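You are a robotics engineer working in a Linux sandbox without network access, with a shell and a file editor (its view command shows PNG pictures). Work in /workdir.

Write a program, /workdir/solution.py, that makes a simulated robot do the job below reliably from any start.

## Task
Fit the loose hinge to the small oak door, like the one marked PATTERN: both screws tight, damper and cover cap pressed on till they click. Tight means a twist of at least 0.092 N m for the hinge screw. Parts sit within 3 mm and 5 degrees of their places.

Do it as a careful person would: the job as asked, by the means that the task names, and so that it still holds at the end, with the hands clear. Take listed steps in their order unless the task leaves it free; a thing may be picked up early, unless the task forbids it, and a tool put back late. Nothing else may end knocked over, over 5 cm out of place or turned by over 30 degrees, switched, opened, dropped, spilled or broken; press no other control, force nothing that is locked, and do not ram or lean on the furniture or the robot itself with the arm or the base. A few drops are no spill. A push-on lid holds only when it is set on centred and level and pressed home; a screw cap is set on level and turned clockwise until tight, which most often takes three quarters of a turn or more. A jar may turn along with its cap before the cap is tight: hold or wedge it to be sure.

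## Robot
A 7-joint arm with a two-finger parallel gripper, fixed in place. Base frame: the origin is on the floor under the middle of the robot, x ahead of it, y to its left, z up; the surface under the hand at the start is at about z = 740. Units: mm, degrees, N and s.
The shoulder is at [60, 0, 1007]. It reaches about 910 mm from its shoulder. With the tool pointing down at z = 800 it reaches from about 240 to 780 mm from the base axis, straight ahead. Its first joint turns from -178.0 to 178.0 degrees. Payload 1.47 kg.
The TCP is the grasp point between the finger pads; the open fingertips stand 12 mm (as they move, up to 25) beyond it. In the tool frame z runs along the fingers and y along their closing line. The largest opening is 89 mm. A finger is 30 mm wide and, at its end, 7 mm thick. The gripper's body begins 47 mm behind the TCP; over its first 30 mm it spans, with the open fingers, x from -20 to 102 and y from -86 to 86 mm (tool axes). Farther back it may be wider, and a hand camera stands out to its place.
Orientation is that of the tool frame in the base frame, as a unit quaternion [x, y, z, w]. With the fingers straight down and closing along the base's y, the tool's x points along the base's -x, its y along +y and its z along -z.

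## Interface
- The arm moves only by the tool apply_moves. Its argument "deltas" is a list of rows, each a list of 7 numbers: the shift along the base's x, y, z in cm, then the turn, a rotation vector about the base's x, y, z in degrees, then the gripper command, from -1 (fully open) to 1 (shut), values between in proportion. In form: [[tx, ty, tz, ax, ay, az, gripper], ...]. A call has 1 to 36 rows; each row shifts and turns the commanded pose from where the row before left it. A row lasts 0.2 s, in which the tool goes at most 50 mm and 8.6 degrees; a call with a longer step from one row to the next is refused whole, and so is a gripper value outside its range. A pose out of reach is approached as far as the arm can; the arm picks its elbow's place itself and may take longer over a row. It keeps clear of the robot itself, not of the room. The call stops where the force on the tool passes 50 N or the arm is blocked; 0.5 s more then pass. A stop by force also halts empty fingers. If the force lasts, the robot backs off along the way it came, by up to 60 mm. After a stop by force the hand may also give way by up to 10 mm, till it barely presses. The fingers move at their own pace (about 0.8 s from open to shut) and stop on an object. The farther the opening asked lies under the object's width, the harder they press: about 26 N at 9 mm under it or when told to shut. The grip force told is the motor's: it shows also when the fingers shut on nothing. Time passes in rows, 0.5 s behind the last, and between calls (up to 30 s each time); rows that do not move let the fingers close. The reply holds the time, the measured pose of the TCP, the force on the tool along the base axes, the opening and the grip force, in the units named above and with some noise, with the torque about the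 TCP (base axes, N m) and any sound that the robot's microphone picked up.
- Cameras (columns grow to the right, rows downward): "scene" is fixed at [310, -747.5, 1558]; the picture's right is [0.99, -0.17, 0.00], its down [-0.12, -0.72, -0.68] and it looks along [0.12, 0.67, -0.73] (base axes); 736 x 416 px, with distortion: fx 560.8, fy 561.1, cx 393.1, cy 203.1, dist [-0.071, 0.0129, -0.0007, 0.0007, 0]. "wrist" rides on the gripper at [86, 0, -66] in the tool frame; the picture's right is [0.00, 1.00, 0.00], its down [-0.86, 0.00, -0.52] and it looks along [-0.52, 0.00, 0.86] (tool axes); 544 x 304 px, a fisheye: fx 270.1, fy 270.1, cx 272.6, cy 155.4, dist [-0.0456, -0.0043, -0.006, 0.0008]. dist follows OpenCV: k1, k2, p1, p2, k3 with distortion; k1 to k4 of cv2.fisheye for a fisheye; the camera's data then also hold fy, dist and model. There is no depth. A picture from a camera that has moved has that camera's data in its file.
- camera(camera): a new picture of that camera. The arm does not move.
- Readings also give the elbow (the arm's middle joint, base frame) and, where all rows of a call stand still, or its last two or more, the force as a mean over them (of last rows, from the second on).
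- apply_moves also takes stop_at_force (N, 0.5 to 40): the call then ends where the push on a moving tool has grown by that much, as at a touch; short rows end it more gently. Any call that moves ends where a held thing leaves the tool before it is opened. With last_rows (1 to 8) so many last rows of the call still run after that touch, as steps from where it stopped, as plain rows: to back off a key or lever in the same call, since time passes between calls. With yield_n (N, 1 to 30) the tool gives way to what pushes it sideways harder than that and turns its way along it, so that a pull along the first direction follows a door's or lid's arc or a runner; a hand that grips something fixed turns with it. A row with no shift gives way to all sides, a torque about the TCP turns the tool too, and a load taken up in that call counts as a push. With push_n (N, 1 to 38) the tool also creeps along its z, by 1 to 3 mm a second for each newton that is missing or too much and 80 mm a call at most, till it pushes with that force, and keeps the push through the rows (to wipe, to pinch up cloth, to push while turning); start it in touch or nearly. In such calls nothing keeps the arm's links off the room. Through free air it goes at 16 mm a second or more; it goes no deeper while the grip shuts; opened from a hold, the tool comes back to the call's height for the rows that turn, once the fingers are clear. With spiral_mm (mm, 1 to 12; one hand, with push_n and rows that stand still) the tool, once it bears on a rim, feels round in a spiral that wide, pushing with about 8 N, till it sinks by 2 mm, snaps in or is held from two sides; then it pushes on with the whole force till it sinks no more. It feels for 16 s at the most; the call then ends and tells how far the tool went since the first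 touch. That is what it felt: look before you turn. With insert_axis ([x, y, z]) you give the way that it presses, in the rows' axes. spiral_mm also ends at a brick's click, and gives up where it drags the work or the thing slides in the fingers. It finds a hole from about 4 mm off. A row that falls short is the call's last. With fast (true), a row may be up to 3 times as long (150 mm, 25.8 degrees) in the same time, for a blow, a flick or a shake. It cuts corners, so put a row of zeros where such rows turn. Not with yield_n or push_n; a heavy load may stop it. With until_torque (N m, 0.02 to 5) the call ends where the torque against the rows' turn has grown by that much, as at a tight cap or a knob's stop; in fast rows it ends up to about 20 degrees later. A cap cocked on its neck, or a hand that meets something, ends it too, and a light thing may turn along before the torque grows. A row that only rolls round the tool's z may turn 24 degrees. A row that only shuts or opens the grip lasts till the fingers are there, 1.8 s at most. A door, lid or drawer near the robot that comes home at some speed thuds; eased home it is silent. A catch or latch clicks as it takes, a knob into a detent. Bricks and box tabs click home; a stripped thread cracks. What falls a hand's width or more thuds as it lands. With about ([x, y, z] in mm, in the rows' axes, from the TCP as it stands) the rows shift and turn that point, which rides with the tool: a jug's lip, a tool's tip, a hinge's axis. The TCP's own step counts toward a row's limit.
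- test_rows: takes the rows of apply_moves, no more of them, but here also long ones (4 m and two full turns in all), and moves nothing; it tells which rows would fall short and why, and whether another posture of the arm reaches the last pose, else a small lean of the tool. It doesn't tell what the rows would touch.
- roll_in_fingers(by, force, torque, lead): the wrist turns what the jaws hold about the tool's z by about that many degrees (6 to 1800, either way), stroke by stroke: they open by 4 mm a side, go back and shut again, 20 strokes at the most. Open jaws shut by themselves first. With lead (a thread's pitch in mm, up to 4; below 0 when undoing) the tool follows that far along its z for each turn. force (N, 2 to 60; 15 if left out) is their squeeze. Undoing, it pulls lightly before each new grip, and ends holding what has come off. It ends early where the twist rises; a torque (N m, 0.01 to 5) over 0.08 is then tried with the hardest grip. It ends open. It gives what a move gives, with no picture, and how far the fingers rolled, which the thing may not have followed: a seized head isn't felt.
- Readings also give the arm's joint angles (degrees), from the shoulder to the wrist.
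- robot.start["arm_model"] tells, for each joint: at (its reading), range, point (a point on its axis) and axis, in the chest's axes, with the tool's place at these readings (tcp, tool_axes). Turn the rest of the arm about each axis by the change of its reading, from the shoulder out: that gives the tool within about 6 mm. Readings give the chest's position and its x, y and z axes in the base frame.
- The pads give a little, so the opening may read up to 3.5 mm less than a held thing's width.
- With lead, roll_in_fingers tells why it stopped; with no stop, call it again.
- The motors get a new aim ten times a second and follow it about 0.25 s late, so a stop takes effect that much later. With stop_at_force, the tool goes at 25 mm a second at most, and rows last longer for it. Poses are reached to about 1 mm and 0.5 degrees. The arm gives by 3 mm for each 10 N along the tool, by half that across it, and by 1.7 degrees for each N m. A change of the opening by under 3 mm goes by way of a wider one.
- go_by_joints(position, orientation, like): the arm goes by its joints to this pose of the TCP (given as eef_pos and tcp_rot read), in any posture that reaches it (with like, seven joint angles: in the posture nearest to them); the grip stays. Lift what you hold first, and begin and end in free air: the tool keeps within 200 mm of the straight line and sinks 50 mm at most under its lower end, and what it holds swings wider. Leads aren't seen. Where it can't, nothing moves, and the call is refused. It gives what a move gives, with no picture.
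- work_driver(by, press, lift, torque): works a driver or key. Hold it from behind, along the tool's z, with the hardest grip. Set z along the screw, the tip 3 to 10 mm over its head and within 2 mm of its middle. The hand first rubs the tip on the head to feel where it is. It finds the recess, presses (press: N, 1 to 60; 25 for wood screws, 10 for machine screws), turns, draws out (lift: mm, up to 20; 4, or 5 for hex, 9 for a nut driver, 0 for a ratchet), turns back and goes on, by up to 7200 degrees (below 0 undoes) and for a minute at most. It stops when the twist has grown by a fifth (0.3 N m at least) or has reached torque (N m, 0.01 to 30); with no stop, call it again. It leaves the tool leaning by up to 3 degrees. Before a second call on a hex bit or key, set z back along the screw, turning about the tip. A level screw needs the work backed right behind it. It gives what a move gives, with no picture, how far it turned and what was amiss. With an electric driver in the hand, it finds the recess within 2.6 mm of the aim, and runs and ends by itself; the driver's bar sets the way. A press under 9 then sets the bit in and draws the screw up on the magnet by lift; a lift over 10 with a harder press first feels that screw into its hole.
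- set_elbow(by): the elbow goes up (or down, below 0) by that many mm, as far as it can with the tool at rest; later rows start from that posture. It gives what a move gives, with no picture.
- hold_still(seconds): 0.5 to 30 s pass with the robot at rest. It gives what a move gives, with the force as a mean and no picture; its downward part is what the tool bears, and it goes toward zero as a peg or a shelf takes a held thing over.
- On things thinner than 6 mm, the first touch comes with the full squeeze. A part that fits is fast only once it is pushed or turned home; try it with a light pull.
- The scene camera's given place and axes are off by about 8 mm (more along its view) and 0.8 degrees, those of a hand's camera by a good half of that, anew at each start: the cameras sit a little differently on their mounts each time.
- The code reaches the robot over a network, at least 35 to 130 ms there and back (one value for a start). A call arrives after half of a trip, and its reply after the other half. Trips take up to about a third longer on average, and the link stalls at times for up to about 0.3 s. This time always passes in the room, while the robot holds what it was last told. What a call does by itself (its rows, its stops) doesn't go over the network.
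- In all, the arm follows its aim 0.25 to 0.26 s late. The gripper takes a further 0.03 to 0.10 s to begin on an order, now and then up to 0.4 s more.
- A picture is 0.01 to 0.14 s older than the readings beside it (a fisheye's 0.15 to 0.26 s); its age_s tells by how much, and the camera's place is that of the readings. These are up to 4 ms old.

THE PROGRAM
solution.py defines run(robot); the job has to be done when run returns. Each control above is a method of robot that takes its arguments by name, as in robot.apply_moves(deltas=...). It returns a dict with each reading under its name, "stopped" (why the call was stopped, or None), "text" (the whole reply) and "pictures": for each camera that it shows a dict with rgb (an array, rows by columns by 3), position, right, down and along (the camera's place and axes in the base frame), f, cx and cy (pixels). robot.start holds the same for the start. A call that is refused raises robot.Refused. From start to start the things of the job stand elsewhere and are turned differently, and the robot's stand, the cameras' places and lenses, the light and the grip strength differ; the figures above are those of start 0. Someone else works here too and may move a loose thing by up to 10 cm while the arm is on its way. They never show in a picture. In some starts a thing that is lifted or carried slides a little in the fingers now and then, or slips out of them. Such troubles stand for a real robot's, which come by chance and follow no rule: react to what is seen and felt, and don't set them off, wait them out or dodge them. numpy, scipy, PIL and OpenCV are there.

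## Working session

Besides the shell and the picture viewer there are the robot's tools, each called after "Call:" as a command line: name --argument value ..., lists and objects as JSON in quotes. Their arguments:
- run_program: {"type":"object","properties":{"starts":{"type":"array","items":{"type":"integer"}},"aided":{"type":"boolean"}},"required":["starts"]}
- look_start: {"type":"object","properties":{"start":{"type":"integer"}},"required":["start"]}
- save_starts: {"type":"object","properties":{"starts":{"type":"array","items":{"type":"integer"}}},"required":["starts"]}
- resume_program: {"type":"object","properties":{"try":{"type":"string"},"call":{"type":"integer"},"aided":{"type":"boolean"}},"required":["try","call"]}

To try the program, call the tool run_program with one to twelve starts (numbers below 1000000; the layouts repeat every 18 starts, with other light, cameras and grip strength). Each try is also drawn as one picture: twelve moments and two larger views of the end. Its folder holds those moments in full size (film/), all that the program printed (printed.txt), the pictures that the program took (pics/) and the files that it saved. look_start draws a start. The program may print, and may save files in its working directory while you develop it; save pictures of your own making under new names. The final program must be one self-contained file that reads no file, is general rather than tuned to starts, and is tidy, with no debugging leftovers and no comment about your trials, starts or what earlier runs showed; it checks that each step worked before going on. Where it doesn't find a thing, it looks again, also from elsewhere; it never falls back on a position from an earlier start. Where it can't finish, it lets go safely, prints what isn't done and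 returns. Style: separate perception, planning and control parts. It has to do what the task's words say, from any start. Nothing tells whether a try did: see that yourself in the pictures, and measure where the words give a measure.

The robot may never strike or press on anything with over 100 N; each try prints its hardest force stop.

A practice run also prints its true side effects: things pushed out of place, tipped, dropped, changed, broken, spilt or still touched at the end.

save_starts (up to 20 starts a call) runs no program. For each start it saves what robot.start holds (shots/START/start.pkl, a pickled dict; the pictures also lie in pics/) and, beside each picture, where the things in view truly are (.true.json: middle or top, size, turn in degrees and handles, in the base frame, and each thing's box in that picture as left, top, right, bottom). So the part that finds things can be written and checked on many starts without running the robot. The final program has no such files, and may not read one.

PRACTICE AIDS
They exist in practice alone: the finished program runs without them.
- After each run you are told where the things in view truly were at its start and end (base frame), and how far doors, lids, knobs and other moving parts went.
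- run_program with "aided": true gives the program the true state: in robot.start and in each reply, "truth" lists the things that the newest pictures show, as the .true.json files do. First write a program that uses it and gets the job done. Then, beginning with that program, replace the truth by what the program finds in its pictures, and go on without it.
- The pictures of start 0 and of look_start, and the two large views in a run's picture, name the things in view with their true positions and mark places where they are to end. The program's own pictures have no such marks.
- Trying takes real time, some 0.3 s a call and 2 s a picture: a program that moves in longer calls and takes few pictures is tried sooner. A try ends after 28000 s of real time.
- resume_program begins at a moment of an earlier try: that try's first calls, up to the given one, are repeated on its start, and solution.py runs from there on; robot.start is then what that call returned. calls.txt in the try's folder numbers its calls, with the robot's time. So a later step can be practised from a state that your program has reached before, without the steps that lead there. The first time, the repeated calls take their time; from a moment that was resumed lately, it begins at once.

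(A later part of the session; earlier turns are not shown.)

```bash
cd /workdir && cat src/30_kin.py src/31_plan.py src/32_grips.py src/33_planner.py
```

```text
# ======================================================================================================================
# Planning
# ======================================================================================================================

class Kinematics:
    """Elbow-up postures of the arm, from the joint axes that the robot reports."""

    def __init__(self, start):
        model, chest = start["arm_model"], np.array(start["chest position"])
        self.home = np.array(model["at"])
        self.limits = np.array(model["range"]) + [6, -6]
        self.points = np.array(model["point"]) + chest
        self.axes = unit(np.array(model["axis"]))
        self.tool = pose(np.array(model["tcp"]) + chest, rot(rotvec(np.array(model["tool_axes"]).T)))
        self.shoulder = self.points[0]

    def azimuth(self, position):
        return bearing(np.asarray(position) - self.shoulder)

    def radius(self, position):
        return norm((position - self.shoulder)[..., :2])

    def easier(self, position):
        """The level direction in which a place gets easier to reach."""
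        return rot(self.azimuth(position) * Z) @ X * np.sign(480 - self.radius(position))

    def forward(self, angles):
        """For each posture, the tool's pose and a point on and the direction of each joint's axis."""
        frames, points, axes = np.tile(np.eye(4), (len(angles), 1, 1)), [], []
        for point, axis, change in zip(self.points, self.axes, (angles - self.home).T):
            points.append(frames[:, :3, :3] @ point + frames[:, :3, 3])
            axes.append(frames[:, :3, :3] @ axis)
            frames[:, :3, :3] = frames[:, :3, :3] @ rot(change[:, None] * axis)
            frames[:, :3, 3] = points[-1] - frames[:, :3, :3] @ point
        return frames @ self.tool, np.stack(points, 1), np.stack(axes, 1)

    def forearm(self, angles):
        """For each posture, points on the underside of the wrist and forearm."""
        points = self.forward(angles)[1]
        underside = np.vstack([circle(Z, 60, 30)[0] - 35 * Z, circle(Z, 28, 30)[0][::2] - 65 * Z])
        return (np.linspace(points[:, 4], points[:, 3], 8, axis=1)[:, :5, None] + underside).reshape(len(angles), -1, 3)

    def solve(self, tools, like=None):
        """Joint angles for each tool pose, and whether they reach it."""
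        tools = np.asarray(tools)
        angles = np.full((len(tools), 7), (0, 20, 0, 100, 0, 60, 0) if like is None else like, float)
        if like is None:
            angles[:, 0] = self.azimuth(tools[:, :3, 3] - 200 * tools[:, :3, 2])
            angles[:, 6] = wrap(angles[:, 0] - heading_of(tools))
        freedom, unsolved = np.array([1, 1, 0.4, 1, 1, 1, 1]), np.ones(len(tools), bool)
        for _ in range(50):
            now, points, axes = self.forward(angles[unsolved])
            error = np.c_[(tools[unsolved, :3, 3] - now[:, :3, 3]) / 300,
                          np.radians(rotvec(tools[unsolved, :3, :3] @ now[:, :3, :3].transpose(0, 2, 1)))]
            jacobian = np.concatenate([np.cross(axes, now[:, None, :3, 3] - points) / 300, axes], 2) * freedom[:, None]
            pull = np.linalg.solve(jacobian.transpose(0, 2, 1) @ jacobian + 2e-3 * np.eye(6), error[..., None])
            step = np.degrees(jacobian @ pull)[..., 0] * freedom
            step /= np.maximum(1, np.abs(step).max(1, keepdims=True) / 20)
            angles[unsolved] = np.clip(angles[unsolved] + step, *self.limits.T)
            unsolved[unsolved] = np.abs(error).max(1) > 1e-3
            if not unsolved.any():
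                break
        stretch = norm(self.forward(angles)[1][:, 4] - self.shoulder)
        full = norm(self.points[3] - self.shoulder) + norm(self.points[4] - self.points[3])
        return angles, ~unsolved & (stretch < full - 6)

    def twisted(self, angles, tool):
        """Whether the arm holds the tool in another posture than the one that is planned with."""
        return np.abs(self.solve([tool])[0][0] - angles).max() > 110

    def within_reach(self, tool):
        """The pose, drawn in or pushed out as far as the arm needs."""
        tools = np.array([pose(way * self.easier(tool[:3, 3])) @ tool for way in range(0, 200, 6)])
        return tools[self.solve(tools)[1].argmax()]


class Terrain:
    """How high things stand over each spot of the table. What clears it also clears it anywhere straight above."""
    CELL, SIZE = 1.5, 1000

    def __init__(self, jig, clouds=()):
        self.jig, self.to_jig = jig, inverse(jig)
        self.heights = np.zeros((self.SIZE, self.SIZE), np.float32)
        for x0, x1, y0, y1, _, top in JIG.boxes + KEEP_OUT:
            (i0, i1), (j0, j1) = self._cells(np.array([[x0, y0], [x1, y1]]))
            patch = self.heights[i0:i1 + 1, j0:j1 + 1]
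            np.maximum(patch, top, out=patch)
        cv2.circle(self.heights, (self.SIZE // 2,) * 2, round(CUP_RADIUS / self.CELL), CUP_FLOOR, -1)
        for cloud in clouds:
            points = apply(self.to_jig, cloud)
            np.maximum.at(self.heights, self._cells(points), points[:, 2])
        self.widened = {0: self.heights}

    def _cells(self, points):
        cells = np.clip(np.rint(points[..., :2] / self.CELL).astype(int) + self.SIZE // 2, 0, self.SIZE - 1)
        return cells[..., 0], cells[..., 1]

    def above(self, points, margin=0):
        """How far the points are above all that stands within margin of them."""
        if margin not in self.widened:
            width = 2 * int(np.ceil(margin / self.CELL)) + 1
            self.widened[margin] = cv2.dilate(self.heights, cv2.getStructuringElement(cv2.MORPH_ELLIPSE, (width, width)))
        points = apply(self.to_jig, points)
        return points[..., 2] - self.widened[margin][self._cells(points)]

    def clearance(self, frames, points, margin):
        """For each frame, the least height over the terrain of points that ride with it."""
        return np.array([self.above(apply(frame, points), margin).min() for frame in frames])


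HOVER, DRIVER_HOVER = 32, 66


@dataclass(frozen=True, eq=False)
class Grip:
    """A way to hold a thing: the tool's pose in the thing's frame, its width there, the spare opening, and a cost."""
    hold: np.ndarray
    width: float
    spare: float
    cost: float
    hover: float = HOVER


def pinch(heading, pitch, inset=15):
    """The tool's pose for closed fingers whose lowest corner is at z = 0 and at most inset from the z axis."""
    side, inset = (1 if pitch >= 0 else -1), (min(inset, 15 - abs(pitch) / 3) if pitch else inset)
    return turn(z=heading) @ pose(-side * inset * X, hand_down(0, pitch)) @ shift(15 * side, 0, -fingertip(0))


def pinches(width, spots, headings, pitches, spares):
    """Grips at spots (x, z of the fingers' lowest corner, cost); upright ones and wide openings cost least."""
    return [Grip(shift(x, 0, z) @ pinch(heading, pitch), width, spare, cost + abs(pitch) + spares[0] - spare)
            for (x, z, cost), heading, pitch, spare in itertools.product(spots, headings, pitches, spares)]


def in_rest(rest, grips):
    """Grips that were laid out level round a thing that rests turned."""
    return [replace(grip, hold=inverse(rest) @ grip.hold) for grip in grips]


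def blind(slant):
    """The cost of a slant of the hand at which the screwdriver's handle hides its shaft from the camera."""
    return 25 * (abs(slant - 48) < 11)


PITCHES = (0, 10, -10, 20, -20, 30, -30, 42, -42)
SCREW_INSETS = (9, 21)   # off the middle of the pads, so that their corners clear the hinge's link as they turn
GRIPS = {
    HINGE: pinches(18, [(x, z, abs(x + 42) / 2 + 2 * abs(z - 6)) for x in (-35, -42, -50, -60, -70, -80) for z in (2, 6, 9, 12)],
                   (0, 180), PITCHES, (16, 8)),
    DAMPER: pinches(24, [(0, 3, 0), (0, 9, 6), (-8, 3, 8), (8, 3, 8)], (0, 180), PITCHES, (16, 8)),
    CAP: pinches(24, [(0, 2, 0), (0, 5, 6), (-10, 2, 8), (10, 2, 8)], (0, 180), PITCHES, (16, 8)),
    SCREW: [Grip(shift(z=-6.5) @ pinch(heading, pitch, inset), 9, spare, abs(pitch) + 10 * bool(pitch) + inset / 4 - spare)
            for heading in range(0, 360, 15) for pitch in PITCHES for inset in SCREW_INSETS[:1 if pitch else 2] for spare in (12, 7)],
    DRIVER: [Grip(pose(130 * Z, hand_down(heading, pitch)) @ shift(z=-10), 27, 18, pitch + blind(pitch), DRIVER_HOVER)
             for heading in range(0, 360, 45) for pitch in range(0, 66, 5)]}
# Held at the edge of the pads, a screw that stands on its head can be leant over close to the table.
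TOPPLING_GRIPS = [Grip(UPSIDE_DOWN @ shift(z=-1) @ pinch(heading, 0, 6), 9, spare, -spare)
                  for heading in range(0, 360, 15) for spare in (12, 7)]
# Taken from behind with the hand nearly level, a lying screw points along the fingers.
RAISING_GRIPS = in_rest(SCREW_LYING, pinches(9, [(2.7, -4.5, 0)], (180,), (60,), (12, 7)))
# So does a lying screwdriver; but its length lets the hand set it up with a steeper grip as well.
LIFTING_GRIPS = [Grip(inverse(DRIVER_LYING) @ shift(along, 0, -11) @ pinch(heading, side * pitch), 27, spare,
                      blind(side * (90 - pitch)) - pitch - spare - 20 * side)
                 for along in (130, 145) for heading, side in ((180, 1), (0, -1)) for pitch in range(0, 61, 10)
                 for spare in (18, 8)]
SHAFT_GRIPS = in_rest(DRIVER_LYING, pinches(6, [(x, z, 3 * z - x) for x in (64, 55, 40, 25) for z in (-7, -4, -2)],
                                            (0, 180), PITCHES, (12, 7)))


def working_grips(thing):
    """Grips with which the thing, as it rests, can be put into its place."""
    return GRIPS[thing.shape] if thing.upright else RAISING_GRIPS if thing.shape is SCREW else []


def levelled(thing, heading):
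    """The frame and size of the thing as it rests, on z = 0 round the z axis, with x towards the heading."""
    rest = turn(z=-heading) @ pose(rotation=thing.frame[:3, :3])
    points = apply(rest, thing.shape.cloud(8))
    size = np.ptp(points, axis=0)
    return pose(-points.min(0) - size * [0.5, 0.5, 0]) @ rest, size


def tipping_grips(thing):
    """Slanted grips that let the hand tip a thing over by a right angle: onto its underside, or from its back onto its end."""
    rest, (length, width, _) = levelled(thing, bearing(-thing.frame[:3, 0 if thing.inverted else 2]))
    return in_rest(rest, pinches(round(width), [(length / 2 - 22.5, 2, 0)], (0,), (55,), (14, 7))
                   + pinches(round(width), [(length / 2 - 23.2, 2, 0)], (180,), (-35,), (14, 7)))


def grabs(thing):
    """Grips from all round, which leave it to the closing fingers to line the thing up."""
    grips, height = [], 0.6 if thing.shape is SCREW else 2.5
    for heading in range(0, 360, 10):
        rest, (length, width, _) = levelled(thing, heading)
        spots = [(x, height, 4 * width + abs(x) / 2) for x in np.linspace(-1, 1, 9) * (length / 4 + 9)]
        grips += in_rest(rest, pinches(round(width), spots, (0,), (0,), (12, 6))
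                         + pinches(round(width), spots[4:5], (0,), (20, -20, 42, -42), (12, 6)))
    return grips


def askew(grips, yaws):
    """The grips with the hand leant sideways and turned."""
    tips = shift(z=fingertip(0))
    return [replace(grip, cost=grip.cost + 2 * abs(roll) + abs(yaw),
                    hold=grip.hold @ tips @ turn(x=roll) @ turn(z=yaw) @ shift(z=-abs(roll) / 4) @ inverse(tips))
            for grip in grips for roll in (0, 12, -12, 24, -24) for yaw in yaws]


def makeshift_grips(thing):
    """Sets of grips with which to move a thing to a better place, the best set first."""
    if thing.shape is DRIVER:
        return [working_grips(thing) or LIFTING_GRIPS, SHAFT_GRIPS, askew(LIFTING_GRIPS + SHAFT_GRIPS, (0,))]
    if thing.shape is HINGE:
        return [GRIPS[HINGE], askew(GRIPS[HINGE], (0, 25, -25))]
    if thing.shape is SCREW and thing.inverted:
        return [TOPPLING_GRIPS]
    all_round = grabs(thing)
    return [working_grips(thing) or tipping_grips(thing), all_round, askew(all_round[1::2], (0,))]


def lined_up(hold, shape):
    """The hold after the pads have centred the thing and turned it flat against them."""
    held = inverse(hold)
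    if shape.boxes:
        across = max(np.vstack([held[:3, :3].T, -held[:3, :3].T]), key=lambda axis: axis[1])
    else:
        across = unit(Y - held[1, 2] * held[:3, 2]) if abs(held[1, 2]) < 0.8 else Y
    swing = unit(np.cross(across, Y)) * angle_between(across, Y)
    held = nudge(held, (0, 0, 0, *swing), shift(z=fingertip(0) - 6))
    return inverse(shift(y=-apply(held, shape.middle)[1]) @ held)


def backed_off(tool, height):
    """The pose from which the fingers come down on a thing: above, but with no shift along their closing line."""
    return pose(height * unit(Z - tool[2, 1] * tool[:3, 1])) @ tool


def viewing_pose(target, reach, side, tilt, heading):
    """The tool pose that puts the camera at reach from the target, tilted from straight above towards side."""
    rotation = rot(tilt * rot(side * Z) @ Y) @ hand_down(heading, CAMERA_TILT)
    return pose(target - rotation @ apply(CAMERA_MOUNT, reach * Z), rotation)


def between(first, last, count):
    """Poses evenly spaced on the straight way from first to last; first is left out."""
    swing = rotvec(last[:3, :3] @ first[:3, :3].T)
    return [pose(first[:3, 3] + part * (last - first)[:3, 3], rot(part * swing) @ first[:3, :3])
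            for part in np.arange(1, count + 1) / count]


def detour(jig, start, end):
    """The corners of a short way between two points that keeps off the pitfalls as far as it can."""
    def cost(way):
        steps = np.concatenate([line(first, last, 2) for first, last in zip(way, way[1:])])
        return len(steps) + 4 * sum(over(steps, [box]).sum() for box in PITFALLS)

    start, end = apply(inverse(jig), [start, end]) * [1, 1, 0]
    ways = ([start, *via, end] for count in range(4) for via in itertools.permutations(WAYPOINTS, count))
    return apply(jig, min(ways, key=cost))


class Planner:
    """Chooses views, ways, grips and strokes for one state of the table."""

    def __init__(self, kinematics, terrain):
        self.kinematics, self.terrain = kinematics, terrain

    def reaches(self, tools, like=None):
        angles, reached = self.kinematics.solve(tools, like)
        return reached & (self.terrain.above(self.kinematics.forearm(angles), 12).min(1) > 0)

    def free(self, tools, gap, margin=1.5):
        """Which of the poses the arm can take with the hand clear of everything."""
        free = self.terrain.clearance(tools, hand_points(gap), margin) > 0
        if free.any():
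            free[free] = self.reaches(np.asarray(tools)[free])
        return free

    def views(self, target, reach, count, twist=0):
        """Tool poses that see the target from directions as different as the arm and the surroundings allow."""
        sights = [(0, 0)] + [(side + twist, tilt) for tilt in (18, 36) for side in range(0, 360, 30)]
        options = list(itertools.product((0, 60, 130), sights, np.arange(-120, 121, 40) + twist))
        any_opening = np.vstack([hand_points(gap) for gap in (0, FULL_GAP / 2, FULL_GAP)])
        for way in range(0, 400, 40):
            aim, azimuth = target + way * self.kinematics.easier(target), self.kinematics.azimuth(target)
            tools = np.array([viewing_pose(aim, reach + more, azimuth + side, tilt, azimuth + heading)
                              for more, (side, tilt), heading in options])
            lean = angle_between(tools[:, :3, 2], -Z)
            cost = lean / 6 + [more / 5 + abs(heading) / 30 for more, _, heading in options]
            usable = (lean < 48) & (self.terrain.clearance(tools, any_opening, 12) > 10)
            usable[usable] = self.free(tools[usable], FULL_GAP)
            if usable.any():
                break
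        else:
            return []
        tools, eyes = tools[usable], (tools[usable] @ CAMERA_MOUNT)[:, :3, 3]
        hidden = self.terrain.above(np.linspace(target, eyes, 60)[3:]).min(0) < 0
        cost, directions = cost[usable] + 60 * hidden, unit(eyes - target)
        chosen = [np.argmin(cost + angle_between(directions, Z))]
        while len(chosen) < count:
            apart = np.min([angle_between(directions, directions[index]) for index in chosen], 0)
            chosen.append(np.argmin(cost - apart))
        return list(tools[chosen[::-1]])

    def route(self, angles, start, end, points):
        """The tool's poses in the lowest clear swing by the joints from over start to over end, and the last posture."""
        def rises_clear(tool, top):
            clearance = self.terrain.clearance([tool, *between(tool, top, 10)], points, 0)
            return clearance[1:].min() >= min(0, clearance[0] - 0.1)

        for rise in range(0, 400, 25):
            level = min(start[2, 3], end[2, 3]) + rise
            tops = [tool if tool[2, 3] >= level else self.kinematics.within_reach(shift(z=level - tool[2, 3]) @ tool)
                    for tool in (start, end)]
            postures = np.linspace(self.kinematics.solve(tops[:1], angles)[0][0], self.kinematics.solve(tops[1:])[0][0], 40)
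            swing = [tops[0], *self.kinematics.forward(postures[2:-2])[0], tops[1]]
            if (self.terrain.clearance(swing, points, 12).min() > 12 and all(map(rises_clear, (start, end), tops))
                    and self.terrain.above(self.kinematics.forearm(postures), 12).min() > 0):
                return swing, postures[-1]
        raise Trouble("there is no clear way for the arm")

    def carriage(self, angles, start, end, points):
        """Tool poses that lead low over the ground from start to end; none if out of reach or if the wrist might flip."""
        first, last = self.kinematics.solve([start], angles)[0][0], self.kinematics.solve([end])[0][0]
        way = detour(self.terrain.jig, start[:3, 3], end[:3, 3])
        for corners in (way, way[[0, -1]]):
            ways = np.r_[0, np.cumsum(norm(np.diff(corners, axis=0)))]
            postures = np.linspace(first, last, int(max(ways[-1] / 16, np.abs(last - first).max() / 6)) + 2)
            tools, steps = self.kinematics.forward(postures)[0], np.arange(len(postures))
            tools[:, :3, 3] = np.transpose([np.interp(steps / steps[-1] * ways[-1], ways, axis) for axis in corners.T])
            tools[0], tools[-1] = start, end
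            lowest = tools[:, 2, 3] + 8 - self.terrain.clearance(tools, points, 12)
            lowest[[0, -1]] = np.maximum(lowest, tools[:, 2, 3])[[0, -1]]
            tools[:, 2, 3] = (lowest - 12 * np.maximum(np.abs(steps - steps[:, None]) - 1, 0)).max(1)
            if first[5] * last[5] > 0 and self.reaches(tools, postures).all():
                return list(tools)
        return []

    def grips(self, thing, grips):
        """Those of the grips that can be taken on the thing where it is, best first."""
        if not grips:
            return
        tools = thing.frame @ np.array([grip.hold for grip in grips])
        sweeps = (apply(tool, np.vstack([hand_points(grip.width), hand_points(grip.width + grip.spare)]))
                  for tool, grip in zip(tools, grips))
        tight = np.array([[self.terrain.above(sweep, margin).min() <= 0 for margin in (1.5, 4.5, 12)] for sweep in sweeps])
        cost = (tight @ [0, 12, 4] + [grip.cost for grip in grips] + angle_between(tools[:, :3, 2], -Z) / 5
                + np.abs(wrap(heading_of(tools) - self.kinematics.azimuth(thing.middle))) / 30)
        order = [index for index in np.argsort(cost) if not tight[index, 0]]
        for at in range(0, len(order), 60):
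            batch = order[at:at + 60]
            hovers = [backed_off(tools[index], grips[index].hover) for index in batch]
            yield from (grips[index] for index in np.compress(self.reaches(tools[batch]) & self.reaches(hovers), batch))

    def dragging(self, thing):
        """Two tool poses between which the shut fingertips, set on top of the thing, draw it into the open; or None."""
        def crowding(way):
            return sum(weight * (self.terrain.above(cloud + part * way, margin) < -2).sum()
                       for part in (0.3, 0.6, 1) for margin, weight in ((0, 4), (12, 1)))

        cloud = apply(thing.frame, thing.shape.cloud())
        top = cloud[np.argmax(cloud[:, 2] - norm((cloud - cloud.mean(0))[:, :2]) / 4)]
        starts = np.array([pose(top) @ pinch(heading, 0) @ shift(x, y)
                           for heading in range(0, 360, 15) for x in (-10, 0, 10) for y in (-3, 0, 3)])
        starts = starts[self.free(shift(z=-1) @ starts, 0) & self.reaches(shift(z=HOVER) @ starts)]
        for way in sorted(circle(Z, 30, 8)[0], key=lambda way: (crowding(way), -way @ self.kinematics.easier(top)))[:8]:
            for start in sorted(starts, key=lambda tool: tool[:3, 3] @ way):
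                if self.free(between(start, pose(way) @ start, 8), 0).all():
                    return start, pose(way) @ start
        return None

    def stroke(self, frame, hold, gap):
        """The longest run of clockwise turns about the frame's z that the hand can make with this hold."""
        turns = self.kinematics.azimuth(frame[:3, 3]) - heading_of(frame @ hold) + np.arange(150, -151, -7.5)
        tools = np.array([frame @ turn(z=angle) @ hold for angle in turns])
        free = self.free(tools, gap) & self.reaches(shift(z=15) @ tools)
        free[1:] &= np.abs(np.diff(self.kinematics.solve(tools)[0], axis=0)).max(1) < 45
        runs = [list(run) for usable, run in itertools.groupby(range(len(turns)), lambda index: free[index]) if usable]
        return turns[max(runs, key=len, default=[])]

    def level_spots(self, near, room):
        """Spots with that much bare, level ground round them; near ones that are easy to reach come first."""
        x0, x1, _, y1 = TABLE
        spots = apply(self.terrain.jig, box_points((x0 + 70, x1 - 70, -170, y1 - 70, 0, 0), 25))
        spots[:, 2] -= self.terrain.above(spots)
        around = np.concatenate([circle(Z, radius, 15)[0] for radius in line(5, room, 15)])
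        spots = spots[np.abs(self.terrain.above(spots[:, None] + around, 12)).max(1) < 1]
        awkward = np.maximum(np.abs(self.kinematics.radius(spots) - 520) - 70, 0)
        return spots[np.argsort(norm(spots - near) + 2 * awkward)]

    def proving(self, shape, frame, hold):
        """A frame, turned like the given one, in which the held thing just touches bare ground; and that ground's height."""
        spots, cloud = self.level_spots(frame[:3, 3], 32), shape.cloud(8) @ frame[:3, :3].T
        for spot in sorted(spots, key=lambda spot: -round(spot[2])):
            proving = pose(spot - cloud[:, 2].min() * Z, frame[:3, :3])
            if (self.terrain.above(cloud + proving[:3, 3], 12).min() > -1
                    and self.free([shift(z=height) @ proving @ hold for height in (3, HOVER)], 40).all()):
                return proving, spot[2]
        raise Trouble("there is no bare ground within reach")

    def parking_spots(self, thing):
        spots = self.level_spots(thing.middle, min(thing.shape.size / 2 + 25, 80))
        return spots[apply(self.terrain.to_jig, spots)[:, 2] < 1][:60:6]

    def stand(self, hold):
        """The least turned frame in which the screwdriver can be set into its stand with this hold, or None."""
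        frames = self.terrain.jig @ DRIVER_PLACE @ np.array([turn(z=yaw) for yaw in sorted(range(-180, 180, 45), key=abs)])
        return next(iter(frames[self.free(frames @ hold, 45) & self.reaches(shift(z=DRIVER_HOVER) @ frames @ hold)]), None)

    def parking(self, thing, hold):
        """A frame for the thing, as upright as the hold allows, from which it can be taken well; or None."""
        if thing.shape is DRIVER and hold[2, 3] > HANDLE[:, 2].min():
            return self.stand(hold)
        rests = [rest for rest in (resting(thing.shape, rest) for rest in RESTS[thing.shape])
                 if (rest @ hold)[2, 2] < -0.45 and apply(rest @ hold, hand_points(20))[:, 2].min() > -2]
        for rest in rests:
            for spot in self.parking_spots(thing):
                inwards = pose(spot) @ turn(z=self.kinematics.azimuth(spot) + 180)
                frames = np.array([inwards @ turn(z=angle) @ rest for angle in sorted(range(-180, 180, 30), key=abs)])
                for frame in frames[self.free(shift(z=2) @ frames @ hold, 40) & self.reaches(shift(z=HOVER) @ frames @ hold)]:
                    parked = replace(thing, frame=frame)
                    if next(self.grips(parked, makeshift_grips(parked)[0]), None):
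                        return frame
        return None

    def laying(self, thing, hold):
        """The tool pose over free table that, once lowered, leaves the held thing low, and not upside down again."""
        cloud, options = apply(inverse(hold), thing.shape.cloud(8)), []
        for spot, pitch in itertools.product(self.parking_spots(thing), (60,) if thing.inverted else range(-40, 61, 20)):
            rotation = hand_down(self.kinematics.azimuth(spot), pitch)
            middle, bottom = rotation @ cloud.mean(0), (np.vstack([cloud, hand_points(40)]) @ rotation[2]).min()
            tool = pose(spot - (middle[0], middle[1], bottom - 40), rotation)
            if self.free([tool, shift(z=-38) @ tool], 40).all():
                options.append((middle[2] - bottom, tool))
        if not options:
            raise Trouble("there is no free table within reach")
        return min(options, key=score_of)[1]
```

```bash
cd /workdir && cat src/40_arm.py src/41_worker.py
```

```text
# ======================================================================================================================
# Control
# ======================================================================================================================

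class Arm:
    """Moves the hand, and keeps track of the pose and the opening that it was last told."""

    def __init__(self, robot):
        self.robot, self.reading, self.camera = robot, robot.start, Camera()
        self.aim, self.opening, self.holding, self.clicks = self.tool, FULL_GAP, False, 0

    @property
    def tool(self):
        return pose(self.reading["eef_pos"], Rotation.from_quat(self.reading["tcp_rot"]).as_matrix())

    @property
    def gap(self):
        return self.reading["finger_gap"]

    @property
    def empty(self):
        """Whether the fingers have shut on nothing."""
        return self.gap < 1.5

    @property
    def angles(self):
        return self.reading["joint angles"]

    @property
    def load(self):
        """The upward force on the hand."""
        return self.reading.get("mean force", self.reading["wrist_force"])[2]

    def _take(self, reply, poses, guarded=False):
        """Take in the reply to a move through the poses; True where it went to its end."""
        self.reading, stopped = reply, reply["stopped"]
        self.clicks += any(sound in reply.get("heard", "") for sound in ("snap", "click"))
        lost = "left the tool" in (stopped or "") or (self.holding and self.empty)
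        self.holding = self.opening == 0 and not self.empty
        if not (stopped or lost or "out of reach" in reply["text"]):
            self.aim = poses[-1]
            return True
        tool = self.tool
        passed = [self.aim] + [step for pair in zip([self.aim, *poses], poses) for step in between(*pair, 6)]
        nearest = min(passed, key=lambda step: distance(step, tool) + 40 * np.linalg.norm((step - tool)[:3, :3]))
        self.aim = nearest if "the row's line" in (stopped or "") else tool
        if lost:
            raise Slip("it slipped out of the fingers")
        if not (stopped and guarded):
            raise Trouble(f"the arm did not get there ({stopped or 'out of reach'})")
        return False

    def move(self, *path, step=45, swing=8.4, rest=0, **guard):
        """Follow a path of poses and finger openings, in rows of at most step mm and swing degrees, then rest some rows.

        Returns False where the guard ended the move early.
        """
        states = [(self.aim, self.opening)]
        for goal in path:
            tool, opening = states[-1]
            if np.isscalar(goal):
                states.append((tool, goal))
            else:
                count = max(distance(tool, goal) / step, norm(rotvec(goal[:3, :3] @ tool[:3, :3].T)) / swing)
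                states += [(passed, opening) for passed in between(tool, goal, int(np.ceil(count - 1e-3)))]
        states += states[-1:] * rest
        for at in range(1, len(states), 36):
            tools, openings = zip(*states[at:at + 36])
            rows = [[*((last - first)[:3, 3] / 10).tolist(), *rotvec(last[:3, :3] @ first[:3, :3].T).tolist(),
                     float(np.clip(1 - 2 * opening / FULL_GAP, -1, 1))]
                    for first, last, opening in zip([self.aim, *tools], tools, openings)]
            self.opening = openings[-1]
            if not self._take(self.robot.apply_moves(deltas=rows, **guard), tools, bool(guard)):
                return False
        return True

    def swing(self, path, posture):
        """Go to the path's end by the joints, or along the path where that is refused."""
        try:
            self._take(self.robot.go_by_joints(position=path[-1][:3, 3].tolist(), like=posture.tolist(),
                                               orientation=Rotation.from_matrix(path[-1][:3, :3]).as_quat().tolist()), path)
        except self.robot.Refused:
            self.move(*path[::3], path[-1])

    def lift(self, height, **options):
        return self.move(shift(z=height) @ self.aim, **options)

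    def touch(self, depth, force=4):
        """Go down slowly by at most depth; True at a touch.

        Each stop shifts the commanded pose a little, unannounced; so the aim is first drawn towards the measured pose.
        """
        start, self.aim = self.aim, between(self.aim, self.tool, 2)[0]
        return not self.move(shift(z=-1) @ start, shift(z=-depth) @ start, step=max(0.6, depth / 28), stop_at_force=force)

    def grip(self, opening):
        if opening != self.opening:
            self.move(opening)

    def look(self):
        self.move(self.aim, rest=1)
        return View(self.robot.camera(camera="wrist")["pictures"]["wrist"], self.camera, self.reading["eef_pos"], self.gap)

    def overview(self):
        return View(self.robot.camera(camera="scene")["pictures"]["scene"], Camera())


SURVEY_SPOTS = [(x, y, 25) for x, y in ((-190, -170), (-190, 90), (-190, 330), (20, 350), (220, 320), (220, 60), (90, -170))]
SEARCH = np.array([pose(0.6 * count ** 0.5 * rot(137.5 * count * Z) @ X) for count in (0, *range(24))])   # an even spiral


class Worker:
    """Looks for things, picks them up, carries them and puts them down."""

    def __init__(self, robot):
        self.arm, self.kinematics = Arm(robot), Kinematics(robot.start)
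        self.scene = self.held = self.hold = self.held_width = None
        self.failed_picks, self.troubles_in_hand = [], 0
        self.twists = itertools.cycle((20, 7, 33, 13, 27, 0))   # so that each new search looks from other sides

    def planner(self, without=None):
        return Planner(self.kinematics, self.scene.terrain(without or self.held))

    def travel(self, tool):
        """Go to a pose. A held thing goes slowly and low where the arm allows it, and comes down feeling its way."""
        arm, planner = self.arm, self.planner()
        points, path = hand_points(round(arm.gap)), []
        if self.held:
            points = np.vstack([points, apply(inverse(self.hold), self.held.shape.cloud(8))])
            path = planner.carriage(arm.angles, arm.aim, tool, points)
            arm.move(*path, step=21)
        if not path or self.kinematics.twisted(arm.angles, arm.aim):
            swing, posture = planner.route(arm.angles, arm.aim, tool, points)
            arm.move(swing[0])
            arm.swing(swing, posture)
        arm.move(tool, **{"step": 5, "stop_at_force": 6} if self.held else {})

    def look_at(self, point, reach, count, twist=0):
        views = []
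        for tool in self.planner().views(point, reach, count, twist):
            self.travel(tool)
            self.arm.grip(FULL_GAP)
            views.append(self.arm.look())
        return views

    def survey(self, twist=0):
        spots = apply(self.scene.jig, SURVEY_SPOTS) + 2 * twist * rot(25 * twist * Z) @ X
        return [view for spot in spots for view in self.look_at(spot, 290, 1, twist)]

    def get_bearings(self):
        """Find the jig, calibrate the hand's camera on it, and see roughly where the parts are."""
        views = []
        for attempt in range(4):
            self.scene = Scene(guess_jig([self.arm.overview(), *views])[attempt % 2])
            self.arm.camera.mount = CAMERA_MOUNT
            views = self.look_at(apply(self.scene.jig, (20, 70, 45)), 340, 4, 10 * attempt)
            jig, score = find_jig(views) if views else (None, 0)
            if score > 0.7:
                break
        else:
            raise Trouble("the door in its jig was not found")
        self.scene = Scene(jig)
        views += self.survey()
        self.arm.camera.tint = table_tint(views, jig)
        close = self.look_at(apply(jig, (-10, 20, 33)), 170, 3)
        self.scene = Scene(calibrate(jig, views + close, (3, 2, 1.5, 1, 1))[0])
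        for thing in self.scene.parts:
            thing.frame = next((frame for _, frame in self.scene.candidates(thing, views, 3)), None)

    def leads(self, thing):
        """Frames at which to look for the thing: where it was last seen, round about there, then all over the table."""
        if thing.frame is not None:
            yield thing.frame
            around = self.look_at(thing.middle, 260, 4)
            yield from (frame for _, frame in self.scene.candidates(thing, around, 5)[:2])
        for twist in itertools.islice(self.twists, 2):
            views = self.look_at(apply(self.scene.jig, (20, 70, 45)), 300, 3, twist) + self.survey(twist)
            yield from (frame for _, frame in self.scene.candidates(thing, views, 8)[:4])

    def locate(self, thing):
        """Measure in close views where the thing is, and what lies round it."""
        best = (0, None, None)
        for lead in self.leads(thing):
            point = apply(lead, thing.shape.middle)
            views = self.look_at(point, 150 + thing.shape.size / 3, 3)
            best = max([best, *((*found, views) for found in self.scene.candidates(thing, views, 3, point))], key=score_of)
            if best[0] > thing.sure:
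                break
        if best[0] < 0.75 * thing.sure:
            self.scene.misses.clear()
            raise Trouble(f"the {thing.shape.name} was not found")
        _, thing.frame, views = best
        thing.fell = False
        self.scene.note_clutter(views, thing.middle)

    def choose(self, thing, grips, suits):
        """The best grip that has not failed there yet and whose hold suits what is to follow, or None."""
        def failed(tool):
            return any(distance(tool, other) < 2.5 and np.abs((tool * other)[:3, :3].sum(0)).min() > 0.99
                       for other in self.failed_picks)

        possible = self.planner(thing).grips(thing, grips)
        return next((grip for grip in possible if not failed(thing.frame @ grip.hold) and suits(grip.hold)), None)

    def close_in(self, thing, hover):
        """Go to the hover pose, and make sure that the thing is still below."""
        self.travel(hover)
        views, frame = best_views([self.arm.look()], thing.middle, self.scene.terrain(thing)), thing.frame
        if views and not shows(views, thing.shape, frame):
            self.locate(thing)
            if distance(thing.frame, frame) > 3:
                raise Trouble(f"the {thing.shape.name} is no longer where it was")
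            self.travel(hover)

    def pick(self, thing, grip, exact=True):
        arm, tool = self.arm, thing.frame @ grip.hold
        arm.grip(grip.width + grip.spare)
        self.close_in(thing, backed_off(tool, grip.hover))
        arm.grip(grip.width + grip.spare)
        self.failed_picks.append(tool)
        grazing = self.scene.terrain(thing).clearance([tool], hand_points(grip.width), 0)[0] < (1 if exact else 3)
        if arm.move(shift(z=3 * grazing) @ tool, step=4, stop_at_force=6) and grazing:
            arm.touch(6, 3)
        if distance(arm.tool, tool) > 4:
            raise Trouble(f"the fingers did not get down to the {thing.shape.name}")
        arm.grip(0)
        if arm.empty:
            self.scene.misses.append(thing.middle)
        if arm.empty or (exact and abs(arm.gap - grip.width) > 2):
            raise Trouble(f"the fingers did not get hold of the {thing.shape.name}")
        self.failed_picks.clear()
        self.held, self.hold, self.held_width = thing, lined_up(inverse(thing.frame) @ arm.tool, thing.shape), grip.width
        self.troubles_in_hand = 0
        arm.lift(12, step=4)

    def drag(self, thing):
        """Draw a thing out of a tight place with the shut fingertips; False where they cannot get at it."""
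        arm, path = self.arm, self.planner(thing).dragging(thing)
        if path is None or (thing is self.scene.driver and thing.upright):
            return False
        self.travel(shift(z=HOVER) @ path[0])
        arm.move(0, shift(z=8) @ path[0], step=8)
        arm.touch(12)
        pressed = shift(z=arm.tool[2, 3] - path[0][2, 3] - 1.2)
        arm.move(pressed @ path[0])
        arm.move(pressed @ path[1], step=3, stop_at_force=10)
        thing.frame = pose((arm.tool - pressed @ path[0])[:3, 3] / 2) @ thing.frame
        arm.lift(HOVER)
        self.failed_picks.clear()
        return True

    def rearrange(self, thing):
        """Move a thing to where it can be taken well, and turn it as far towards upright as one grip allows."""
        def can_be_put_down(hold):
            return grips is TOPPLING_GRIPS or planner.parking(thing, lined_up(hold, thing.shape)) is not None

        planner = self.planner(thing)
        if len(self.failed_picks) > 1 and self.drag(thing):
            return
        for grips in makeshift_grips(thing):
            if grip := self.choose(thing, grips, can_be_put_down):
                self.pick(thing, grip, exact=False)
                return self.park()
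        self.failed_picks.clear()
        if not self.drag(thing):
            raise Trouble(f"the {thing.shape.name} cannot be gripped where it is")

    def fetch(self, thing, suits):
        """Pick a located thing up with a hold that suits what is to follow; where none can be had, move it first."""
        for _ in range(6):
            if len(self.failed_picks) < 3 and (grip := self.choose(thing, working_grips(thing), suits)):
                return self.pick(thing, grip)
            self.rearrange(thing)
            self.locate(thing)
        raise Trouble(f"the {thing.shape.name} does not come to lie well")

    def draw_out(self):
        """Lift the screwdriver from its stand, and feel sideways that its tip is free; if not, let it down again."""
        top = shift(z=DRIVER_HOVER - 12) @ self.arm.aim
        self.arm.move(top, step=21)
        if not self.arm.move(top @ shift(y=14), step=3, stop_at_force=3):
            self.arm.move(top)
            self.arm.touch(DRIVER_HOVER + 4, 5)
            self.release(18, DRIVER_HOVER)
            raise Trouble("the screwdriver slid back into its stand")

    @property
    def held_frame(self):
        return self.arm.tool @ inverse(self.hold)

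    def lower(self, frame, start, force):
        """Lower the held thing from start mm over a frame until it bears; returns how far above the frame it stopped."""
        arm, goal = self.arm, frame @ self.hold
        arm.lift(max(0, goal[2, 3] + start - arm.aim[2, 3]))
        if arm.move(shift(z=start) @ goal, step=5, stop_at_force=6):
            arm.touch(start + 3 + force / 3, force)
        return arm.tool[2, 3] - goal[2, 3]

    def release(self, spare=10, hover=HOVER):
        self.held.frame, self.held = self.held_frame, None
        self.arm.grip(self.arm.gap + spare)
        self.arm.move(backed_off(self.arm.aim, hover), step=12)

    def measure_hold(self, frame):
        """Find out anew how the held thing sits in the fingers, by a look and a touch on bare ground."""
        proving, floor = self.planner().proving(self.held.shape, frame, self.hold)
        self.travel(shift(z=25) @ proving @ self.hold)
        view = self.arm.look()
        if not any(self.arm.touch(55, 3) for _ in range(2)):
            raise Trouble(f"the {self.held.shape.name} has slid too far in the fingers")
        self.hold = fit_hold(self.held.shape, self.hold, view, (view.tool - self.arm.tool)[2, 3], floor)
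        self.arm.lift(10)
        if not self.planner().free([shift(z=1) @ frame @ self.hold], self.held_width, 0)[0]:
            raise Trouble(f"the {self.held.shape.name} has slid too far in the fingers")

    def approaches(self, frame, hover):
        """Bring the held thing over a frame and yield places to try round it, measuring the hold anew now and then."""
        self.travel(shift(z=hover) @ frame @ self.hold)
        view = self.arm.look()
        if abs(self.arm.gap - self.held_width) > 2.5:
            raise Trouble(f"the {self.held.shape.name} is no longer held properly")
        if shows([view], self.held.shape, self.held_frame):
            yield from frame @ SEARCH[:5]
        for count in (12, len(SEARCH)):
            self.measure_hold(frame)
            self.travel(shift(z=hover) @ frame @ self.hold)
            yield from frame @ SEARCH[:count]
            along_pads, farthest = unit(np.cross(self.arm.aim[:3, 1], Z)), self.held.shape.size / 14
            yield from (pose(side * way * along_pads) @ frame for way in np.arange(3, farthest, 1.5) for side in (1, -1))
        raise Trouble(f"the {self.held.shape.name} does not go into place")

    def insert(self, frame, start, force, slack):
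        """Lower the held thing into a frame, until it bears within slack of it."""
        for place in self.approaches(frame, start + 8):
            if abs(self.lower(place, start, force)) < slack:
                return

    def park(self):
        """Put the held thing down: the screwdriver into its stand, a part on free table, upright if the hold allows."""
        frame = self.planner().parking(self.held, self.hold) if self.troubles_in_hand < 3 else None
        if frame is None:
            self.travel(self.planner().laying(self.held, self.hold))
            self.arm.touch(80)
            self.release()
        elif self.held is self.scene.driver:
            self.insert(frame, 60, 5, 20)
            self.release(18, DRIVER_HOVER)
        else:
            self.travel(shift(z=12) @ frame @ self.hold)
            if self.lower(frame, 6, 3) < -3:
                self.arm.touch(HOVER)
            self.release()

    def recover(self):
        """After a Trouble, get the hand empty and clear."""
        arm = self.arm
        with suppress(Trouble):
            arm.move(rest=3)
        if self.held and arm.empty:
            self.scene.note_fall(self.held, self.held_frame)
            self.held = None
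        if not self.held:
            arm.grip(min(arm.gap + 8, FULL_GAP))
        arm.move(self.kinematics.within_reach(shift(z=15) @ arm.aim), step=8)
        if self.held:
            self.troubles_in_hand += 1
            self.park()

    def withdraw(self, home):
        self.recover()
        self.travel(home)
        self.arm.grip(FULL_GAP)
```

```bash
cd /workdir && cat src/50_job.py src/90_run.py; cat dev/mk.sh dev/lg.sh dev/main.py
```

```text
# ======================================================================================================================
# The job
# ======================================================================================================================

LEAD, THREAD, RECESS = 2.0, 10, 3   # the screw's advance in a turn, its way in, and the depth of its cross
HEAD = 2                            # from the middle of the screw's head to its top
TIGHT = 0.25                        # N m, with a good margin over what the hinge screw needs


def helix(frame, turns, hold, push=0.0, floor=-np.inf):
    """Tool poses that turn a screw in from its frame, pressing on by push mm but sinking no lower than floor."""
    return [frame @ shift(z=max(floor, LEAD * (angle - turns[0]) / 360 - push)) @ turn(z=angle) @ hold for angle in turns]


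class Job:
    """The steps of fitting the hinge. Each checks its own result and may be run again after a Trouble."""

    def __init__(self, worker):
        self.worker, self.arm, self.scene = worker, worker.arm, worker.scene
        self.holes = {screw: self.scene.jig @ place for screw, place in zip(self.scene.screws, SCREW_PLACES)}
        self.proud = {}        # how far each started screw still stands out
        self.fast = set()      # the screws that are tight and the clips that have clicked

    def fits_at(self, thing, frame):
        """A test of whether a hold lets the hand put the thing in that frame and open there."""
        planner = self.worker.planner(thing)
        return lambda hold: planner.free([frame @ hold, shift(z=HOVER) @ frame @ hold], GRIPS[thing.shape][0].width + 10).all()

    def seat_hinge(self):
        worker, hinge, place = self.worker, self.scene.hinge, self.scene.jig @ HINGE_PLACE
        for _ in range(4):
            worker.locate(hinge)
            if distance(hinge.frame, place) < 2 and angle_between(hinge.frame[:3, 0], place[:3, 0]) < 2.5:
                return
            worker.fetch(hinge, self.fits_at(hinge, place))
            worker.insert(place, 15, 8, 2)
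            worker.release()
        raise Trouble("the hinge does not sit square in its hole")

    def bites(self):
        """Whether the held screw withstands a light pull."""
        seated = self.arm.tool
        self.arm.move(shift(z=2.5) @ seated, rest=3)
        load = self.arm.load
        self.arm.move(seated)
        return load < -2

    def start_screw(self, screw, hole):
        """Set a screw into its hole and turn it with the fingers until its thread bites."""
        worker, planner, mouth = self.worker, self.worker.planner(screw), shift(z=THREAD) @ hole
        worker.locate(screw)
        worker.fetch(screw, lambda hold: len(planner.stroke(mouth, hold, 18)) > 5)
        turns = planner.stroke(mouth, worker.hold, 18)[:19]
        if len(turns) < 3:
            raise Trouble("the screw cannot be turned as it is held")
        mouth, turns = mouth @ turn(z=turns[0]), turns - turns[0]
        for place in worker.approaches(mouth, 14):
            height = worker.lower(place, 6, 3)
            if abs(height) < 1.6:
                self.proud[screw] = THREAD - LEAD * np.ptp(turns) / 360
                self.arm.move(*helix(place, turns, worker.hold, push=2 - height))
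                if self.bites():
                    return worker.release(8, 14)
                del self.proud[screw]
                self.arm.move(*helix(shift(z=6) @ place, turns, worker.hold)[::-1])

    def finger_stroke(self, screw, hole):
        """The most upright hold, clear of the flange, with which the fingers can turn the screw, and its turns."""
        planner = self.worker.planner(screw)
        choices = [(0, inset) for inset in SCREW_INSETS] + [(pitch, SCREW_INSETS[0]) for pitch in range(5, 31, 5)]
        holds = [shift(z=-0.5) @ pinch(0, *choice) for choice in choices]
        strokes = [planner.stroke(hole, hold, 15)[:19] for hold in holds]
        best = np.argmax([len(turns) * 0.97 ** pitch for turns, (pitch, _) in zip(strokes, choices)])
        if len(strokes[best]) < 3:
            raise Trouble("the fingers cannot turn the screw there")
        return holds[best], strokes[best]

    def feel_head(self, screw, hole, above):
        """Measure with the shut fingertips how far the screw stands out."""
        self.arm.move(above, 3)
        self.arm.touch(THREAD + 8)
        tips = inverse(hole) @ self.arm.tool @ shift(z=fingertip(0))
        self.proud[screw] = tips[:3, 3] @ tips[:3, 2] / tips[2, 2] - HEAD
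        screw.frame = shift(z=self.proud[screw]) @ hole
        self.arm.move(above, 15)
        if self.proud[screw] < -1.5:
            del self.proud[screw]
            raise Trouble("the screw is not in its hole")

    def run_down(self, screw, hole):
        """Turn the started screw in with the fingers, as long as they get a good hold of its head."""
        hold, turns = self.finger_stroke(screw, hole)
        upright = hold[2, 2] < -0.9999
        swing, least, sunk = (20, 2, 3.5) if upright else (8.4, 3.5, 5.8)
        turns = turns[::2] if upright else turns
        above = shift(z=THREAD + 8) @ hole @ turn(z=turns[0]) @ hold
        self.worker.travel(above)
        for _ in range(4):
            before = self.proud[screw]
            with suppress(Slip):
                for proud in np.arange(before, max(least, before - 6), -LEAD * np.ptp(turns) / 360):
                    height = max(0, proud - sunk)
                    back = [shift(z=height + 4) @ hole @ turn(z=angle) @ hold for angle in turns[::-1]]
                    forth = helix(shift(z=height) @ hole, turns, hold, 1, -height)
                    self.arm.move(shift(z=-4) @ back[-1], 0, *forth, 15, *back, step=4, swing=swing)
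            self.arm.lift(8)
            self.feel_head(screw, hole, above)
            if not least + 1 < self.proud[screw] < before - 0.5:
                return

    def set_screw(self, screw):
        if not self.proud:
            self.seat_hinge()   # until a screw holds it, any mishap may have shifted it
        if screw not in self.proud:
            self.start_screw(screw, self.holes[screw])
        self.arm.grip(15)
        self.run_down(screw, self.holes[screw])

    def drive(self, screw, hole):
        """Turn the screw with the held screwdriver, in quarter turns, until the twist says that it is tight."""
        worker, proud = self.worker, max(0, self.proud[screw])
        self.proud[screw] = min(proud + 2, THREAD)   # should this try fail, the next allows for a higher head
        bottom = shift(z=HEAD - RECESS) @ hole
        turns = worker.planner().stroke(bottom, worker.hold, 27)
        if len(turns) < 13:
            raise Trouble("the screwdriver cannot be turned as it is held")
        turns = turns[len(turns) // 2 - 6:][:13]
        bottom, turns, clear = bottom @ turn(z=turns[0]), turns - turns[0], proud + RECESS + 3
        for place in worker.approaches(bottom, 14):
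            for _ in range(int(4 * (proud + 1.5) / LEAD)):
                height = worker.lower(place, clear, 4)
                if not -2 < height < proud + RECESS + 1:
                    break
                if not self.arm.move(*helix(place, turns, worker.hold, 3 - height), swing=3.8, until_torque=TIGHT):
                    self.fast.add(screw)
                    return self.arm.lift(14, step=4)
                engaged = (worker.held_frame - place)[2, 3] < proud + 1
                self.arm.move(*helix(shift(z=clear + 1) @ place, turns, worker.hold)[::-1], step=4)
                if not engaged:
                    break

    def tighten(self):
        worker, driver = self.worker, self.scene.driver
        planner, loose = worker.planner(driver), [screw for screw in self.holes if screw not in self.fast]
        if not loose:
            return
        worker.locate(driver)
        worker.fetch(driver, lambda hold: all(len(planner.stroke(self.holes[screw], hold, 27)) > 14 for screw in loose))
        worker.draw_out()
        for screw in loose:
            self.drive(screw, self.holes[screw])

    def put_driver_back(self):
        worker, driver = self.worker, self.scene.driver
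        if worker.held:
            worker.park()
        for _ in range(3):
            worker.locate(driver)
            if distance(driver.frame, self.scene.jig @ DRIVER_PLACE) < 4:
                return
            worker.rearrange(driver)
        raise Trouble("the screwdriver is not in its stand")

    def clip_on(self, clip, offset):
        """Press the damper or the cap onto the hinge's arm until it clicks, and see that it stays."""
        worker, seat = self.worker, self.scene.hinge.frame @ offset
        if clip not in self.fast:
            worker.locate(clip)
            worker.fetch(clip, self.fits_at(clip, seat))
            clicks = self.arm.clicks
            for place in worker.approaches(seat, 24):
                worker.lower(place, 11, 20)
                if self.arm.clicks > clicks:
                    break
            self.fast.add(clip)
            worker.release()
        if not shows(worker.look_at(clip.middle, 160, 2), clip.shape, seat):
            self.fast.remove(clip)
            raise Trouble(f"the {clip.shape.name} did not stay on")

    def steps(self):
        return [("seat the hinge", self.seat_hinge),
                ("set the first screw", partial(self.set_screw, self.scene.screws[0])),
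                ("set the second screw", partial(self.set_screw, self.scene.screws[1])),
                ("tighten the screws", self.tighten),
                ("put the screwdriver back", self.put_driver_back),
                ("measure the fixed hinge", partial(self.worker.locate, self.scene.hinge)),
                ("press the damper on", partial(self.clip_on, self.scene.damper, DAMPER_PLACE)),
                ("press the cover cap on", partial(self.clip_on, self.scene.cap, CAP_PLACE))]


def persist(worker, name, step, tries=15):
    """Run a step until it works, with the hand made empty and clear before each new try; False if it never does."""
    for attempt in range(tries):
        try:
            if attempt:
                worker.recover()
            step()
            return True
        except (Trouble, worker.arm.robot.Refused) as trouble:
            print(f"While trying to {name}: {trouble}.")
    return False


def run(robot):
    worker = Worker(robot)
    home = worker.arm.tool
    if not persist(worker, "find the work", worker.get_bearings, 2):
        print("Not done: the whole job.")
        return
    undone = list(itertools.dropwhile(lambda step: persist(worker, *step), Job(worker).steps()))
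    persist(worker, "withdraw", partial(worker.withdraw, home), 3)
    print(f"Not done: {', '.join(name for name, _ in undone)}." if undone else "The hinge is fitted.")
#!/bin/bash
# mk.sh RUN CALL FIRST [LAST] [extra code]
cat > /workdir/solution.py <<EOT
exec(open('/workdir/dev/all.py').read())
def run(robot):
    w,j=restore(robot,'$1',$2);DEV['verbose']=1
    $5
    try:
        for step in j.steps()[$3:$4]:
            if not persist(w,*step): break
    except Exception: traceback.print_exc(file=__import__('sys').stdout,limit=-3)
    checkpoint('end');dump()
EOT
#!/bin/bash
# lg.sh RUN [FROM TO]: notes only, or all lines between two calls
if [ -z "$2" ]; then grep -h '^####' /workdir/runs/$1/log.txt | cut -c6-190 | sed -E 's/ +/ /g; s/\[ /[/g; s/\. /  /g; s/ +/ /g'
else awk -v a=$2 -v b=$3 '$1+0==$1{n=$1} n>=a&&n<=b' /workdir/runs/$1/log.txt | sed -E "s/the commanded pose/CP/; s/, / /g; s/-?0\.0 -?0\.0 -?0\.0\]/]/; s/'stop_at_force': /F/; s/ +/ /g" | cut -c1-210; fi
exec(open('/workdir/dev/all.py').read())
```

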